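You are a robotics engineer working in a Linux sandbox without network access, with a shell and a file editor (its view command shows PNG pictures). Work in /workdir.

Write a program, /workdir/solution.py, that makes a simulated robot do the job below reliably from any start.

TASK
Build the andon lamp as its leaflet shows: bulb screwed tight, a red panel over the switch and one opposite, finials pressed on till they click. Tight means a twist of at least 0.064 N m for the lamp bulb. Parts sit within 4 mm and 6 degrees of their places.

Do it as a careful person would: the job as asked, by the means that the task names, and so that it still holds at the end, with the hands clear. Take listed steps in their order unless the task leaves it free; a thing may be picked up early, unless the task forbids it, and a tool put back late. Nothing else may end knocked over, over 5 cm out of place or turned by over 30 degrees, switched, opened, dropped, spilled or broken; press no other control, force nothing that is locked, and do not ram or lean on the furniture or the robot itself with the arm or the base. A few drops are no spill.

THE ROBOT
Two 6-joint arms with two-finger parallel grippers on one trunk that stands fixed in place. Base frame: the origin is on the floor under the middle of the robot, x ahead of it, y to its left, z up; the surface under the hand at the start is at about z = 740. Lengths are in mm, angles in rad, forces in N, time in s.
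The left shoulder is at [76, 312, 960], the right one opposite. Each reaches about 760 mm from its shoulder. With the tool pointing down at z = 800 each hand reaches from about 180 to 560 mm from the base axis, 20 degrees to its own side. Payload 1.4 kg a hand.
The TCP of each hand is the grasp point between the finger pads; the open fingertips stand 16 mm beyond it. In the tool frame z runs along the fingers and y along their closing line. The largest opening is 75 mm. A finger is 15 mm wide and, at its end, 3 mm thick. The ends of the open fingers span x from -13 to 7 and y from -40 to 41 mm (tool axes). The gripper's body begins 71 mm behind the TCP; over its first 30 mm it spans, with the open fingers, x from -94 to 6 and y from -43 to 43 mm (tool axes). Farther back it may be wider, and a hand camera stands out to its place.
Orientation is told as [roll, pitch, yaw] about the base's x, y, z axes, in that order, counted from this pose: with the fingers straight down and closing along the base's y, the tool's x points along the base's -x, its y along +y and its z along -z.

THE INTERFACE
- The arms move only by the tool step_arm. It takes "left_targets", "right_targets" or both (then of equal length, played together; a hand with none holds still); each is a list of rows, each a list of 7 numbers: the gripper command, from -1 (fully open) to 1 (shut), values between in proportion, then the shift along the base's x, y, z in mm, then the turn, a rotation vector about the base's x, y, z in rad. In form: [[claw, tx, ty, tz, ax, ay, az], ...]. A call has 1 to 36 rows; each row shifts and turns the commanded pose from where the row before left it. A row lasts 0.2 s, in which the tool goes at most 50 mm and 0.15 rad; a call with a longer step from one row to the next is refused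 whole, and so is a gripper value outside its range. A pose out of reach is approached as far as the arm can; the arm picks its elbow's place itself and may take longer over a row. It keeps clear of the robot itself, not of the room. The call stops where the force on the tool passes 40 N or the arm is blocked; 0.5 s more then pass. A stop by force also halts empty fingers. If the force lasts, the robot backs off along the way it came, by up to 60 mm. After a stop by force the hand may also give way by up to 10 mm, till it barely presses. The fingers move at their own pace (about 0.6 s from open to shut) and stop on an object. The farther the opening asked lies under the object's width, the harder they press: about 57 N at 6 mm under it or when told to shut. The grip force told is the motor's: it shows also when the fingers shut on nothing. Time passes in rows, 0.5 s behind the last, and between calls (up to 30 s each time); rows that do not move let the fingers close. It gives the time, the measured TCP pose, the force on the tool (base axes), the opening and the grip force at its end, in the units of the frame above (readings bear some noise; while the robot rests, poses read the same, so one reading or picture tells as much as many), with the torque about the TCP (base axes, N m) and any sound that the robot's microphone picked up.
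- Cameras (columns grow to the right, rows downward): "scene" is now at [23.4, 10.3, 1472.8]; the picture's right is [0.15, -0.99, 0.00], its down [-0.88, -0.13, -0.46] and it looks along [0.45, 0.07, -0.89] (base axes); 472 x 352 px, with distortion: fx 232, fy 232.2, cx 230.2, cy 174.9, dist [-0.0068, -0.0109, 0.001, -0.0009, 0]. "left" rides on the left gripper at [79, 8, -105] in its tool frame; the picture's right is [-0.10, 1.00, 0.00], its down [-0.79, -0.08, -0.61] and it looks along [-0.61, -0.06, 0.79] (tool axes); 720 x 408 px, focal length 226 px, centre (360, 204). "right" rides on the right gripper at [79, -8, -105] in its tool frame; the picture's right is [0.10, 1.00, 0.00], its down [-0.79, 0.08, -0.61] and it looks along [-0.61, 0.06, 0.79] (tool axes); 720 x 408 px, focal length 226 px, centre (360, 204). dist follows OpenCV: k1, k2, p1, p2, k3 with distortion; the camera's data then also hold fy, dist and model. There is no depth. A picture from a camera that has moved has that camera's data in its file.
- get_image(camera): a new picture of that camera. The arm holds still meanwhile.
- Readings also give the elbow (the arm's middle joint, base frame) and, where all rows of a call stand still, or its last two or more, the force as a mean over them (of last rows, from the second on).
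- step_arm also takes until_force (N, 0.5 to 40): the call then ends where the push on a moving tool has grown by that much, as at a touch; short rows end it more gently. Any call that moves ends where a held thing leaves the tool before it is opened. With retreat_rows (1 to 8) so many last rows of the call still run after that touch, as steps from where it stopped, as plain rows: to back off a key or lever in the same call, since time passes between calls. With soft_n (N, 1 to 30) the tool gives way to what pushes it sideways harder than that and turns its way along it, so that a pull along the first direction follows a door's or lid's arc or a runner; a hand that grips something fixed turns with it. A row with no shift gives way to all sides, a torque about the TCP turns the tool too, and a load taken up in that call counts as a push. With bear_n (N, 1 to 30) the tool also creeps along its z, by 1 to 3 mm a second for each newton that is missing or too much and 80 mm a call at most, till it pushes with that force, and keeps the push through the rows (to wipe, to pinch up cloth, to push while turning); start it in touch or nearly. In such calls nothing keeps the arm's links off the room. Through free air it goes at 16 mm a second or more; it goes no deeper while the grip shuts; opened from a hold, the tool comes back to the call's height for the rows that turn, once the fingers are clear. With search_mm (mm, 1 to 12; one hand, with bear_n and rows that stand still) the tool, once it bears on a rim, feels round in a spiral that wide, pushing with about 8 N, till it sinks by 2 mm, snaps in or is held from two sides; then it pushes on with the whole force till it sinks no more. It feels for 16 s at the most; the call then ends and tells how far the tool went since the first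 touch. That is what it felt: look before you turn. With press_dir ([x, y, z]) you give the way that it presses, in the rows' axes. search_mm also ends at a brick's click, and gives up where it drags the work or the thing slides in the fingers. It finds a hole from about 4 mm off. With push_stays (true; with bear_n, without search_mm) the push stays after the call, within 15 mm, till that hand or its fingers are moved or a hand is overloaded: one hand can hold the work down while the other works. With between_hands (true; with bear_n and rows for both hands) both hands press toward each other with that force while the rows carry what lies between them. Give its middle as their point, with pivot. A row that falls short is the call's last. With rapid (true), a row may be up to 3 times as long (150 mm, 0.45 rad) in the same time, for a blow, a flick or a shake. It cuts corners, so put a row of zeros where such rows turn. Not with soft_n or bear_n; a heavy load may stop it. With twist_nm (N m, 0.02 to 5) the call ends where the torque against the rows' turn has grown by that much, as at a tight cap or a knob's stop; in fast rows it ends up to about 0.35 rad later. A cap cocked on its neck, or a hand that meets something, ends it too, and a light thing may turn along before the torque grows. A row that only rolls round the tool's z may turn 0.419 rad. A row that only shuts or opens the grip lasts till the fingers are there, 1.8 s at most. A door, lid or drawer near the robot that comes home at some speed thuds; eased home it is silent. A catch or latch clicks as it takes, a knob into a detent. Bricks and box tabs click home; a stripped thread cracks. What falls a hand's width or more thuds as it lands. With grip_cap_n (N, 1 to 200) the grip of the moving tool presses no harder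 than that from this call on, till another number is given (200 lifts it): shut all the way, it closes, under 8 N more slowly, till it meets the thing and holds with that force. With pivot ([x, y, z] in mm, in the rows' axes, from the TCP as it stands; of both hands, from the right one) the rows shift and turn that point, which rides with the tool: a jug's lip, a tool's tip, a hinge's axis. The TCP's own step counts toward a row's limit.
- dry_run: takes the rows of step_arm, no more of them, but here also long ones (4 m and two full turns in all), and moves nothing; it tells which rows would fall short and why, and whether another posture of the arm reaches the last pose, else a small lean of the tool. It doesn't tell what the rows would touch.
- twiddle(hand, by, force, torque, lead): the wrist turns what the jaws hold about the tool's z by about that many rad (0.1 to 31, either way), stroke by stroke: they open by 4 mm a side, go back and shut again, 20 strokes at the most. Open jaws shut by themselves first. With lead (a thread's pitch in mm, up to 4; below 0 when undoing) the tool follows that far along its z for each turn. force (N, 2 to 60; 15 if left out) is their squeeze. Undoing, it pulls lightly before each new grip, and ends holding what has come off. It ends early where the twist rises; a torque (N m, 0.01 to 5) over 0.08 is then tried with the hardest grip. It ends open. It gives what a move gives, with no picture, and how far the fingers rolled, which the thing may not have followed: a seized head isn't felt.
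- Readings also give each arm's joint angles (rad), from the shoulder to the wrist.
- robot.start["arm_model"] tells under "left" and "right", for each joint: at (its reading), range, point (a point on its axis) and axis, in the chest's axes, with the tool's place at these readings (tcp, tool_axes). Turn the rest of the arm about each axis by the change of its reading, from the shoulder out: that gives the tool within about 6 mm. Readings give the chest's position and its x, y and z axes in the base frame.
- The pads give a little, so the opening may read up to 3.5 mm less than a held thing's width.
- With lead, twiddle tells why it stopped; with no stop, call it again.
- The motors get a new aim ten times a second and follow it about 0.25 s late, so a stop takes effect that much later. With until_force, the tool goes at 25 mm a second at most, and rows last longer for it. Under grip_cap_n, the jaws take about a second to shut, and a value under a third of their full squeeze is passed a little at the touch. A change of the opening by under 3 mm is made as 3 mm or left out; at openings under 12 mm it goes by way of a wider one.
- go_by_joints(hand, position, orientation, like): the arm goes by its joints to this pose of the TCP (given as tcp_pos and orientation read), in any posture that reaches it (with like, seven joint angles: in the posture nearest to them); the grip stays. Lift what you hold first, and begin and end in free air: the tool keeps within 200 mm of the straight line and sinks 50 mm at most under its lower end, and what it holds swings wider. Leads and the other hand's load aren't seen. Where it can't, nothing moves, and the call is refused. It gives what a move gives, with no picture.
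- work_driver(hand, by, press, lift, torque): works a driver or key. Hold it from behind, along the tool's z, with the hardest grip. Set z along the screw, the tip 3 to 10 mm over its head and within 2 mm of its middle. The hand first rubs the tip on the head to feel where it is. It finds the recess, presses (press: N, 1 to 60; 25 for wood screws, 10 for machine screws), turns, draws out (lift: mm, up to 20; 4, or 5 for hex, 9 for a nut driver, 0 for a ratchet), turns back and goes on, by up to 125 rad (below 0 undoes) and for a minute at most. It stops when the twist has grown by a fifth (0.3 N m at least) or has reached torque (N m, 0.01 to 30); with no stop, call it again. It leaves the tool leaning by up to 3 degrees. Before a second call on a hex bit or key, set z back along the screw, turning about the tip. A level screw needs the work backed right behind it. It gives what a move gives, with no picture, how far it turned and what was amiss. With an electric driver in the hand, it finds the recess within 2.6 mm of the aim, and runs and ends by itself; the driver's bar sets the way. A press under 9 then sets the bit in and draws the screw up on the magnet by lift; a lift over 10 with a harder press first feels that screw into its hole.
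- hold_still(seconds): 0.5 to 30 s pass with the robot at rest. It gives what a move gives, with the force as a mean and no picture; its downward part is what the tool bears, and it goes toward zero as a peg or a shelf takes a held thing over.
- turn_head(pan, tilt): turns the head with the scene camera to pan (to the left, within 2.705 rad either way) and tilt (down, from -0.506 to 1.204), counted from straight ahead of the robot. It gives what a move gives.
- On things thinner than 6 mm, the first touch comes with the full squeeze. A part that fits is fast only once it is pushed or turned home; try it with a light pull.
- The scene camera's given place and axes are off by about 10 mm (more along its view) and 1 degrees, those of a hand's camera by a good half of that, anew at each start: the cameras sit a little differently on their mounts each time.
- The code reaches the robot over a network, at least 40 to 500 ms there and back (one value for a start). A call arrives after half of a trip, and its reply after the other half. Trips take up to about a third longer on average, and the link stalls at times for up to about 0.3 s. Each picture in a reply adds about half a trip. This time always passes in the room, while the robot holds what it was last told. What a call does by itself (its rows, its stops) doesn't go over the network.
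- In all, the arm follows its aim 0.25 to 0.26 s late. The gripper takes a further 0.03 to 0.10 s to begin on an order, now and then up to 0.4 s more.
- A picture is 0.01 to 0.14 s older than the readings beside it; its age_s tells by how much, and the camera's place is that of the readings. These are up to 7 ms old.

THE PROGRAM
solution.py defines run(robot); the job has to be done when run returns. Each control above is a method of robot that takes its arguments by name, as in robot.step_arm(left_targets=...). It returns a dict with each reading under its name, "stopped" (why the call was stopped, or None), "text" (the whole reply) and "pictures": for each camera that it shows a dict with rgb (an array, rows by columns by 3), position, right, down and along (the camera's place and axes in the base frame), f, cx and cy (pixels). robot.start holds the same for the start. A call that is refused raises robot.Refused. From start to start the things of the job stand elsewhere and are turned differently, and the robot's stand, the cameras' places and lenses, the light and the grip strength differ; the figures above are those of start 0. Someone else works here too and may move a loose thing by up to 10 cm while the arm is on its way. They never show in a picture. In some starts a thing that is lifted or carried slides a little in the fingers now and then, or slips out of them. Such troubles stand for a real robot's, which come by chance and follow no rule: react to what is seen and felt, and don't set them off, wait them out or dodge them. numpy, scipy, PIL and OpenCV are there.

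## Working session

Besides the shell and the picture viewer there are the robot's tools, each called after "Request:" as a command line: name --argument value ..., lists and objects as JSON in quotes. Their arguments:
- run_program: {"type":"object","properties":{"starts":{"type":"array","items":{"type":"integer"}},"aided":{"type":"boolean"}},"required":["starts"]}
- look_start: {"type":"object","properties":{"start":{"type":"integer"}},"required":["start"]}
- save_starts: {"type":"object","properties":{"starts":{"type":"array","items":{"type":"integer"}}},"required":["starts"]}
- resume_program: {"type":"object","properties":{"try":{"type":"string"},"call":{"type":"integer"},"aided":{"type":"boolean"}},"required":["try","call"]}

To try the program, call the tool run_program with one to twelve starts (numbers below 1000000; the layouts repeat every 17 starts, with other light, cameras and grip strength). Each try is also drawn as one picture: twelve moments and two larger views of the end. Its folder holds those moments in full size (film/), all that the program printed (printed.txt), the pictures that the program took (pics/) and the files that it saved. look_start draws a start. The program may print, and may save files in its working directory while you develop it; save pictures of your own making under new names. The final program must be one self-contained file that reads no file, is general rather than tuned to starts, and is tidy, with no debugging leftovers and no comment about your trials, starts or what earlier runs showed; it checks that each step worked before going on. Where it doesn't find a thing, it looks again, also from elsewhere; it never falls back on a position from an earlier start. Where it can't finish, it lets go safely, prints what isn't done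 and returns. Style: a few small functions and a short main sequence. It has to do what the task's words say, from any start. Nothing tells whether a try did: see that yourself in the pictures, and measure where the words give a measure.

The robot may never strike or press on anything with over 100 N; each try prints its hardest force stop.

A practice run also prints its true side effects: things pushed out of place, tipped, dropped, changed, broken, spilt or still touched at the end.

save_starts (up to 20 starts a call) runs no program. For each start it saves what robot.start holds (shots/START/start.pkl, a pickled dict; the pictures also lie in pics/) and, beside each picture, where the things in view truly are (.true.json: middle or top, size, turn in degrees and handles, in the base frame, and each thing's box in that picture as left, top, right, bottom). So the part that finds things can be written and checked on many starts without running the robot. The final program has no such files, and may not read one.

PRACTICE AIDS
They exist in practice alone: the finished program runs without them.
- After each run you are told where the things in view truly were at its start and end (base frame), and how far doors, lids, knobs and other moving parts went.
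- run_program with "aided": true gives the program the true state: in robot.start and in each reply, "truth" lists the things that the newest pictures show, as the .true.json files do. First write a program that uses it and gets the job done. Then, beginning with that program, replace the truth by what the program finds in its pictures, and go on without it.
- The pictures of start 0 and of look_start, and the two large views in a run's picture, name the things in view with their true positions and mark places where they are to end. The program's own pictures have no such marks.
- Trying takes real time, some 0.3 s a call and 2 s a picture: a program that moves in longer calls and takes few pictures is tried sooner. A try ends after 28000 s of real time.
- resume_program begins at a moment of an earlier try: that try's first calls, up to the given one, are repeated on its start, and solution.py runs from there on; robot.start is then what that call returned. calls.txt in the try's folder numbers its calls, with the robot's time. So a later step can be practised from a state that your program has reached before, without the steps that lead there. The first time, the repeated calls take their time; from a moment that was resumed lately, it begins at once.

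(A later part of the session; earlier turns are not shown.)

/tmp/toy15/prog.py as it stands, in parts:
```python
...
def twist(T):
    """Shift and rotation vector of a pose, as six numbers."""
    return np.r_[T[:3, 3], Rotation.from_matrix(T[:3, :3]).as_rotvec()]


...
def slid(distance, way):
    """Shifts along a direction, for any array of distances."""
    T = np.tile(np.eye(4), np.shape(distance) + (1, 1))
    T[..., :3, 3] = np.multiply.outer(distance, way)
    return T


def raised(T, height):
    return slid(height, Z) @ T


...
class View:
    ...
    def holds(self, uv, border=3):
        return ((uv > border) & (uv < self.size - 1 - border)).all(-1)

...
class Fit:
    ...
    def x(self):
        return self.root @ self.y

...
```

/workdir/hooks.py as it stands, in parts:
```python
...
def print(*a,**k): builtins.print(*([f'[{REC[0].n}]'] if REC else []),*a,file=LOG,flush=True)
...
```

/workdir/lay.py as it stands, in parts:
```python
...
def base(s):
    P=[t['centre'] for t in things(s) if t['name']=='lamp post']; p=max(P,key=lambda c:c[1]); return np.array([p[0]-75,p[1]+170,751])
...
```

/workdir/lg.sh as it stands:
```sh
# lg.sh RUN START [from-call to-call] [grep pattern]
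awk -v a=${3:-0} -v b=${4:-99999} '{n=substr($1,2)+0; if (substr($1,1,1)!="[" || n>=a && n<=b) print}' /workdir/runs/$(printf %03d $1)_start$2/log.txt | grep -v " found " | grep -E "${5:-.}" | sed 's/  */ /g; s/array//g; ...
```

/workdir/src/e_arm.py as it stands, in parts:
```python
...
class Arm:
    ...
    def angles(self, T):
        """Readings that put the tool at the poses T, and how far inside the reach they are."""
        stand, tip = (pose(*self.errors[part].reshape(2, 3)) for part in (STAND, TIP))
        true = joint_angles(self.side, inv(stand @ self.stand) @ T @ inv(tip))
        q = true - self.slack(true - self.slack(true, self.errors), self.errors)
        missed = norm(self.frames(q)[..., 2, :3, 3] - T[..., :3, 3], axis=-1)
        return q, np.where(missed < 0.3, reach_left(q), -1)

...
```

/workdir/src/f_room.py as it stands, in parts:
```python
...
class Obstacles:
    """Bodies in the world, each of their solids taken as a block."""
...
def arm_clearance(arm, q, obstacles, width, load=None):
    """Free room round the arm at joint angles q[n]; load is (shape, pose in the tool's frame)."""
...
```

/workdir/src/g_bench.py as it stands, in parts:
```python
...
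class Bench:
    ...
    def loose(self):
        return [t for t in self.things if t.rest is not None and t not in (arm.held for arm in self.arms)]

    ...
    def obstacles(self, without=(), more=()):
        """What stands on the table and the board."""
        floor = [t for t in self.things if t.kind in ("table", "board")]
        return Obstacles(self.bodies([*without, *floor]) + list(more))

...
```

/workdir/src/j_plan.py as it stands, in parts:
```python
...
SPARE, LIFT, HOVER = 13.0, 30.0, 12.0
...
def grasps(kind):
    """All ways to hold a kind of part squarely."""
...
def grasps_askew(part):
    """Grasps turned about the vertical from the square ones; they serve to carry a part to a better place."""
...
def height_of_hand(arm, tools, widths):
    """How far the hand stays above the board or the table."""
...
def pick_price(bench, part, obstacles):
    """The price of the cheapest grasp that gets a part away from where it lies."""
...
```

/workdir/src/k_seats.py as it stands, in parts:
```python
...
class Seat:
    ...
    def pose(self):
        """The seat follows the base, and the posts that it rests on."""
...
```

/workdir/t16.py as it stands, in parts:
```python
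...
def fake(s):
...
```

```bash
cd /workdir && cat > t27.py <<'EOF'
from t16 import *
def diag(b,arm,part,T,holds,rise,without=()):
    tool=T@holds['tool']; back=-holds['approach']
    q,reach=arm.angles(np.stack([tool,tool@slid(back/2,Z),tool@slid(back,Z),raised(tool,rise/2),raised(tool,rise)]))
    ok=reach[0]>-.1; room=np.full((5,len(holds)),-99.)
    if ok.any(): room[:,ok]=arm_clearance(arm,q[:,ok].reshape(-1,6),b.obstacles([part,*without]),np.tile(holds['width'][ok]+SPARE,5)).reshape(5,-1)
    return reach,room,tool,q
def show(b,p,H,T=None,n=3,rise=LIFT,without=()):
    T=p.pose if T is None else T
    for a in b.arms:
        r,m,t,q=diag(b,a,p,T,H,rise,without); ab=height_of_hand(a,t,H['width']+SPARE)
        sc=np.minimum(np.minimum(r.min(0)*100,m.min(0)),ab)
        for i in np.argsort(-sc)[:n]:
            if sc[i]>-40:
                tool=t[i]; names=[(u.kind,round(float(arm_clearance(a,q[:,i],Obstacles([(u.shape,u.pose)]),H['width'][i]+SPARE).min()))) for u in b.things if u is not p and u not in without and u.kind not in('table','board')]
                print(a.name,H['width'][i].round(),'tilt',round(np.degrees(np.arccos(-tool[2,2].clip(-1,1)))),r[:,i],m[:,i].round(),'above',ab[i].round(1),[x for x in names if x[1]<4][:3])
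if __name__=='__main__':
    s=int(sys.argv[1]); b=fake(s)
    if lay.base(s)[0]>460: b.base.pose=pose(-40*X)
    print('leaflet',twist([t for t in b.things if t.kind=='leaflet'][0].pose))
    for p in b.loose():
        if p.kind.startswith(sys.argv[2]):
            print(p.kind,twist(p.pose),pick_price(b,p,b.obstacles([p])))
            if len(sys.argv)>3 and pick_price(b,p,b.obstacles([p]))<7: continue
            show(b,p,grasps(p.kind)); show(b,p,grasps_askew(p),n=2)
EOF
export OMP_NUM_THREADS=1; python t27.py 2 bat; python t27.py 1 bat
```

```text
leaflet [223.11  -5.96 -11.     0.     0.    -0.  ]
battery [174.    38.    -2.9    0.     0.     1.55] inf
left 46.0 tilt 38 [0.1  0.19 0.26 0.09 0.08] [-10.   0.  16.  -1.  14.] above 6.9 [('base', -10)]
left 46.0 tilt 45 [0.3  0.36 0.41 0.3  0.29] [-20. -20.  -7. -12.  -5.] above -0.7 [('base', -20)]
left 46.0 tilt 53 [0.41 0.47 0.53 0.41 0.41] [-19. -20. -15. -17. -17.] above -20.4 [('base', -20)]
left 54.0 tilt 38 [0.15 0.23 0.29 0.15 0.13] [-5. -5. -5. -5. -5.] above 6.9 [('stands', 0), ('cream panel', -5)]
left 52.0 tilt 45 [0.21 0.28 0.33 0.21 0.2 ] [-5. -5. -5. -5. -5.] above -0.7 [('stands', -4), ('cream panel', -5)]
right 54.0 tilt 60 [0.14 0.27 0.37 0.15 0.15] [-19. -18. -19. -20. -20.] above -39.7 [('base', -20)]
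right 54.0 tilt 60 [0.14 0.28 0.37 0.15 0.16] [ -9. -17. -17. -13. -19.] above -39.7 [('base', -19), ('finial', 3)]
leaflet [219.02  68.6  -11.     0.     0.     0.07]
battery [138.    41.     4.     0.52   0.52   1.52] inf
left 17.0 tilt 52 [0.11 0.09 0.07 0.11 0.11] [-3. -3.  3. -3.  3.] above -1.5 [('base', -3), ('cream panel', -3), ('red panel', -3)]
left 17.0 tilt 52 [0.31 0.37 0.42 0.32 0.32] [-5. -3. -3. -5. -5.] above -2.4 [('base', 2), ('red panel', -3), ('cream panel', -5)]
left 17.0 tilt 54 [0.55 0.61 0.67 0.55 0.55] [-5. -5. -5. -5. -5.] above -1.9 [('base', 1), ('cream panel', -4), ('red panel', -5)]
right 17.0 tilt 54 [0.38 0.46 0.52 0.38 0.39] [ 1.  2.  3. 13. 16.] above -1.9 [('base', 1)]
right 17.0 tilt 52 [0.29 0.37 0.44 0.3  0.3 ] [ 1. -4.  3.  3.  6.] above -1.5 [('base', 1), ('red panel', -4)]
right 17.0 tilt 52 [0.15 0.14 0.13 0.15 0.15] [-5. -3. -3. -5. -5.] above -2.4 [('base', -3), ('red panel', -3), ('cream panel', -5)]
left 60.0 tilt 37 [0.21 0.28 0.34 0.2  0.19] [-5. -5. -5. -5. -5.] above 1.7 [('red panel', -5), ('cream panel', -5)]
left 58.0 tilt 37 [0.24 0.31 0.36 0.23 0.22] [-2. -5. -5. -2. -2.] above 1.7 [('base', 0), ('red panel', -5), ('cream panel', 3)]
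right 60.0 tilt 45 [0.16 0.26 0.33 0.15 0.15] [-20. -12.   4. -13.   2.] above 1.4 [('base', -20)]
right 52.0 tilt 45 [0.12 0.23 0.31 0.12 0.11] [-20.  -7.   4. -13.   2.] above 6.4 [('base', -20)]
```

```bash
cd /workdir && export OMP_NUM_THREADS=1; python t27.py 5 fin x; python t27.py 6 fin x;  python t27.py 12 fin x; ls runs/015_start11 | head -30
```

```text
leaflet [228.01  76.35 -11.     0.     0.    -0.04]
finial [-222.    -11.     -3.      1.68    0.82   -1.68] 5.5281227707140905
leaflet [216.03  38.05 -11.     0.     0.    -0.01]
finial [142.   -66.    -3.     1.11   1.55  -0.86] inf
left 16.0 tilt 32 [0.25 0.3  0.34 0.25 0.24] [ 4.  7. 14. 11. 11.] above -4.4 []
left 16.0 tilt 43 [0.49 0.54 0.58 0.49 0.49] [-7. -6.  3. -2.  3.] above -5.4 [('base', -7), ('cream panel', 3)]
left 16.0 tilt 37 [0.4  0.45 0.49 0.4  0.39] [-7.  4. 11.  8. 16.] above -5.0 [('base', -7)]
right 16.0 tilt 32 [0.14 0.13 0.11 0.14 0.14] [ 3.  6. 14. 11. 16.] above -4.4 [('base', 3)]
right 16.0 tilt 32 [0.06 0.12 0.16 0.06 0.05] [-4.  2.  9.  3.  3.] above -4.5 [('base', -4), ('post', 3)]
right 16.0 tilt 29 [0.22 0.21 0.2  0.22 0.22] [-5. -1.  5. -5. -5.] above -3.6 [('post', -5)]
left 18.0 tilt 26 [-0.04 -0.02 -0.01 -0.04 -0.04] [11. 16. 16. 16. 16.] above -7.1 []
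left 21.0 tilt 38 [0.32 0.37 0.42 0.32 0.32] [-8.  2. 11.  4. 16.] above -1.2 [('base', -8)]
right 21.0 tilt 29 [0.25 0.29 0.32 0.24 0.23] [ 6. 16. 16. 16. 16.] above -2.3 []
right 21.0 tilt 34 [0.21 0.25 0.28 0.2  0.19] [-6. -6. -6. -6. -6.] above -7.4 [('post', -6), ('post', -6)]
leaflet [198.48  79.57 -11.     0.     0.    -0.01]
finial [-128.     77.      9.1     0.      0.      1.66] 1.6604433556140599
finial [139.   27.   -1.9   0.    0.    1.4] inf
left 16.0 tilt 40 [0.27 0.33 0.38 0.27 0.26] [-5. -5. -5. -5. -5.] above -9.1 [('stands', -2), ('red panel', -5), ('cream panel', -5)]
left 16.0 tilt 40 [0.18 0.25 0.3  0.18 0.17] [-5. -5. -5. -5. -5.] above -9.1 [('stands', -2), ('cream panel', -5)]
left 16.0 tilt 40 [0.18 0.24 0.3  0.17 0.16] [-5. -5. -5. -5. -5.] above -10.6 [('stands', -3), ('cream panel', -5)]
right 16.0 tilt 40 [ 0.    0.14  0.22 -0.02 -0.08] [-9. -1. 14. -7.  3.] above -9.1 [('base', -9)]
right 16.0 tilt 40 [0.08 0.19 0.27 0.07 0.06] [-19. -13.   2. -14.   1.] above 0.4 [('base', -19)]
right 16.0 tilt 40 [0.1  0.2  0.28 0.09 0.08] [-19. -13.   2. -14.   1.] above -10.6 [('base', -19)]
left 16.0 tilt 40 [0.29 0.35 0.4  0.29 0.28] [-7. -5. -5. -2.  0.] above 1.9 [('base', -7), ('red panel', -5)]
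left 16.0 tilt 40 [0.28 0.35 0.4  0.28 0.27] [-8. -5. -5. -3.  1.] above 0.4 [('base', -8), ('red panel', -5)]
right 16.0 tilt 40 [ 0.01  0.15  0.23  0.   -0.02] [-13.  -7.   9. -12.   1.] above -10.6 [('base', -13)]
right 16.0 tilt 40 [0.04 0.16 0.24 0.03 0.01] [-13.  -6.  10. -11.   3.] above -9.1 [('base', -13)]
calls.pkl
calls.txt
film
film.png
log.txt
pics
printed.txt
prog.py
solution.py
state110.pkl
state127.pkl
state144.pkl
state167.pkl
state195.pkl
state225.pkl
state261.pkl
state38.pkl
state57.pkl
state72.pkl
```

```bash
cd /workdir && W=170 ./lg.sh 19 11 365 413 | head -40; W=170 ./lg.sh 19 11 0 365 check
```

```text
[365] check 0.55 0.76 438 [0.9 0.6 -0.1 -2.8 1.4 -9.5] 0.77 429 [1 0.7 0.1 -5.6 -6.9 -9.1] (([1.1, 0.3, 1.6]), -89.0, 0)
[365] == finial [55 55] call 365 t=1252 cpu=56
[365] left 2.1 [-189.9 127.6 9.3] to [51.9 58.6 190.5] [20 20]
[367] seen 0.68 0.76 0.34 0 True [0.1 0.7 -0.2 0.2 0.3 -35.6]
[369] at grasp [10.5 -53.5 59.8 -112.1 14.5 133.7] [0.9 -2.9 -0.3]
[370] shut 0.0 15.6 45.0 [10.5 -53.5 59.8 -112.1 14.5 133.7] [0.4 -1.3 -0.5]
[373] setback: the fingers missed the finial
[373] left 2.1 [-176.8 -12.1 9.2] to [52.4 58 190.5] [20 20]
[375] seen 0.78 0.56 0.19 0 True [-0.4 -2.1 -0.1 0.2 -0.1 74.9]
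[377] at grasp [-5 17.4 67.9 -57.1 -9.2 -85.7] [0.3 3 1.2]
[378] shut 0.0 15.6 45.5 [-5 17.4 67.9 -57.1 -9.2 -85.7] [-1.1 2.8 0.7]
[381] setback: the fingers missed the finial
[381] left 2.1 [-177.2 -14.2 9.1] to [52.6 57.8 190.5] [20 20]
[383] seen 0.82 0.67 0.29 0 True [0.1 2.6 -0 -0.1 -0.1 1.8]
[385] at grasp [-13 -4.4 70.2 -31.8 0.2 217.6] [0.8 0.5 1.6]
[386] shut 0.0 15.6 45.8 [-13 -4.4 70.2 -31.8 0.2 217.6] [0.3 0.1 1.5]
[389] setback: the fingers missed the finial
[389] left 2.1 [-177.1 -11.6 9.1] to [52.7 57.7 190.5] [20 20]
[391] setback: the finial is not where it was
[391] left 2.1 [-189.9 128.3 9.1] to [52.7 57.7 190.5] [20 20]
[392] setback: the left arm was stopped: it fell short
[392] left 2.1 [-189.9 128.3 9.1] to [52.7 57.7 190.5] [20 20]
[393] setback: the left arm was stopped: it fell short
[393] == finial [55 -55] call 393 t=1320 cpu=83
[393] right 3.3 [-60.9 -332 9.1] to [55.3 -52.8 190.5] [30 30]
[396] seen 0.5 0.88 0.46 0 True [-0.3 -0.3 0.1 0.1 0 115.6]
[398] at grasp [0.3 -0.9 -0.3 -2 0.5 -2.1] [-0.6 -0.9 -0.5]
[399] shut 14.8 15.6 59.6 [0.3 -0.9 -0.3 -2 0.5 -2.1] [-0.6 -0.6 0.1]
[403] grasp 0.6 0.5 133 [-0.4 0 -0.5 0.1 0.1 0.1] [0.3 0.1 -1.5 1.6 4.7 1.7]
[403] over 0.74 [-1.7 1.7 5 9.1 -9.6 5.3] lamp [-1.7 1.3 16.1] seat [1.2 -0] [0.0] (([-182 , 2.5, -198]), -115.0, 0)
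[404] near [0.5 -0.1 2.5 1.7 -5 1.9] [0 0 0]
[405] in [-0.6 2.3 -7.2 11.6 -2.6 -0.9] [-4.9 -1.7 -0.2] [0 -5 -3]
[406] press 6 [-1.1 -0.5 0.5 -5.7 3.8 -3.8] [-1.5 -0.7 3.4] 14.8 
[407] press 10 [-1.5 -1.3 -0.8 -7.6 -0.7 0.7] [-0.5 -0.3 9.8] 14.8 
[408] press 14 [-1.6 -1.9 -2 -10.7 4.3 -5.4] [-0.3 -0.1 13.8] 14.8 
[409] press 18 [-2.3 -1.8 -3.9 -15 9.1 -3.5] [0.7 -0.3 19] 14.8 heard: snap
[413] check 0.74 0.13 112 [-0.1 -0 -0 0 -0 0] 0.81 109 [-1 2 3.6 22.3 1.6 1.5] (([-180.4, 3 , -181.5]), -115.0, 0)
[413] == finial [-55 55] call 413 t=1384 cpu=94
[413] left 1.9 [-189.9 128.3 9.1] to [-57.2 54.2 190.5] [10 10]
[217] check 0.62 0.38 9 [0 0 0 0 0 -0] 0.0 6 [-2.5 -2.7 7 -179.7 65.4 -0.2] (([-0.8, -0.6, 0.7]), -89.0, 0)
[239] check 0.57 0.63 54 [-0.2 -0 0 -0.2 -1.8 -7.3] 0.17 81 [-1.2 -0.6 0.9 -33.5 -125.5 -27.6] (([-0.4, -1.3, 0.7]), -89.0, 0)
[268] check 0.6 0.69 99 [0 -0.2 0.1 2.3 -0.2 -5.6] 0.65 78 [1.1 -0.4 6.7 -14.8 222.3 -37.2] (([1.8, -0.3, 0.7]), 1.0, 0)
[297] check 0.62 0.48 39 [-0 0.1 -0 -1.1 -0.1 -1.2] 0.56 30 [-2.6 0.1 1.3 -15.1 -14.8 -26.7] (([-0.5, 0.3, 0.7]), 1.0, 0)
[314] check 0.61 0.77 305 [0.2 0.2 -0.1 -0.1 1.3 1.9] 0.77 303 [0.1 0.4 -0.1 24.6 5.1 1.9] (([-0.3, 0.9, 1.1]), 1.0, 0)
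[331] check 0.57 0.87 309 [-0.5 -0.4 -0.3 0.4 -3.8 -6.6] 0.84 319 [-0.8 -0.3 -0 11 -2.6 -7.6] (([-1 , -0.5, 1.1]), 1.0, 0)
[349] check 0.62 0.84 292 [0.2 0.4 -0.3 -2.6 0.5 -1.4] 0.83 280 [0.1 1.8 0.5 1 24.6 -1.9] (([0.3, 0.1, 1.6]), 91.0, 0)
[365] check 0.55 0.76 438 [0.9 0.6 -0.1 -2.8 1.4 -9.5] 0.77 429 [1 0.7 0.1 -5.6 -6.9 -9.1] (([1.1, 0.3, 1.6]), -89.0, 0)
```

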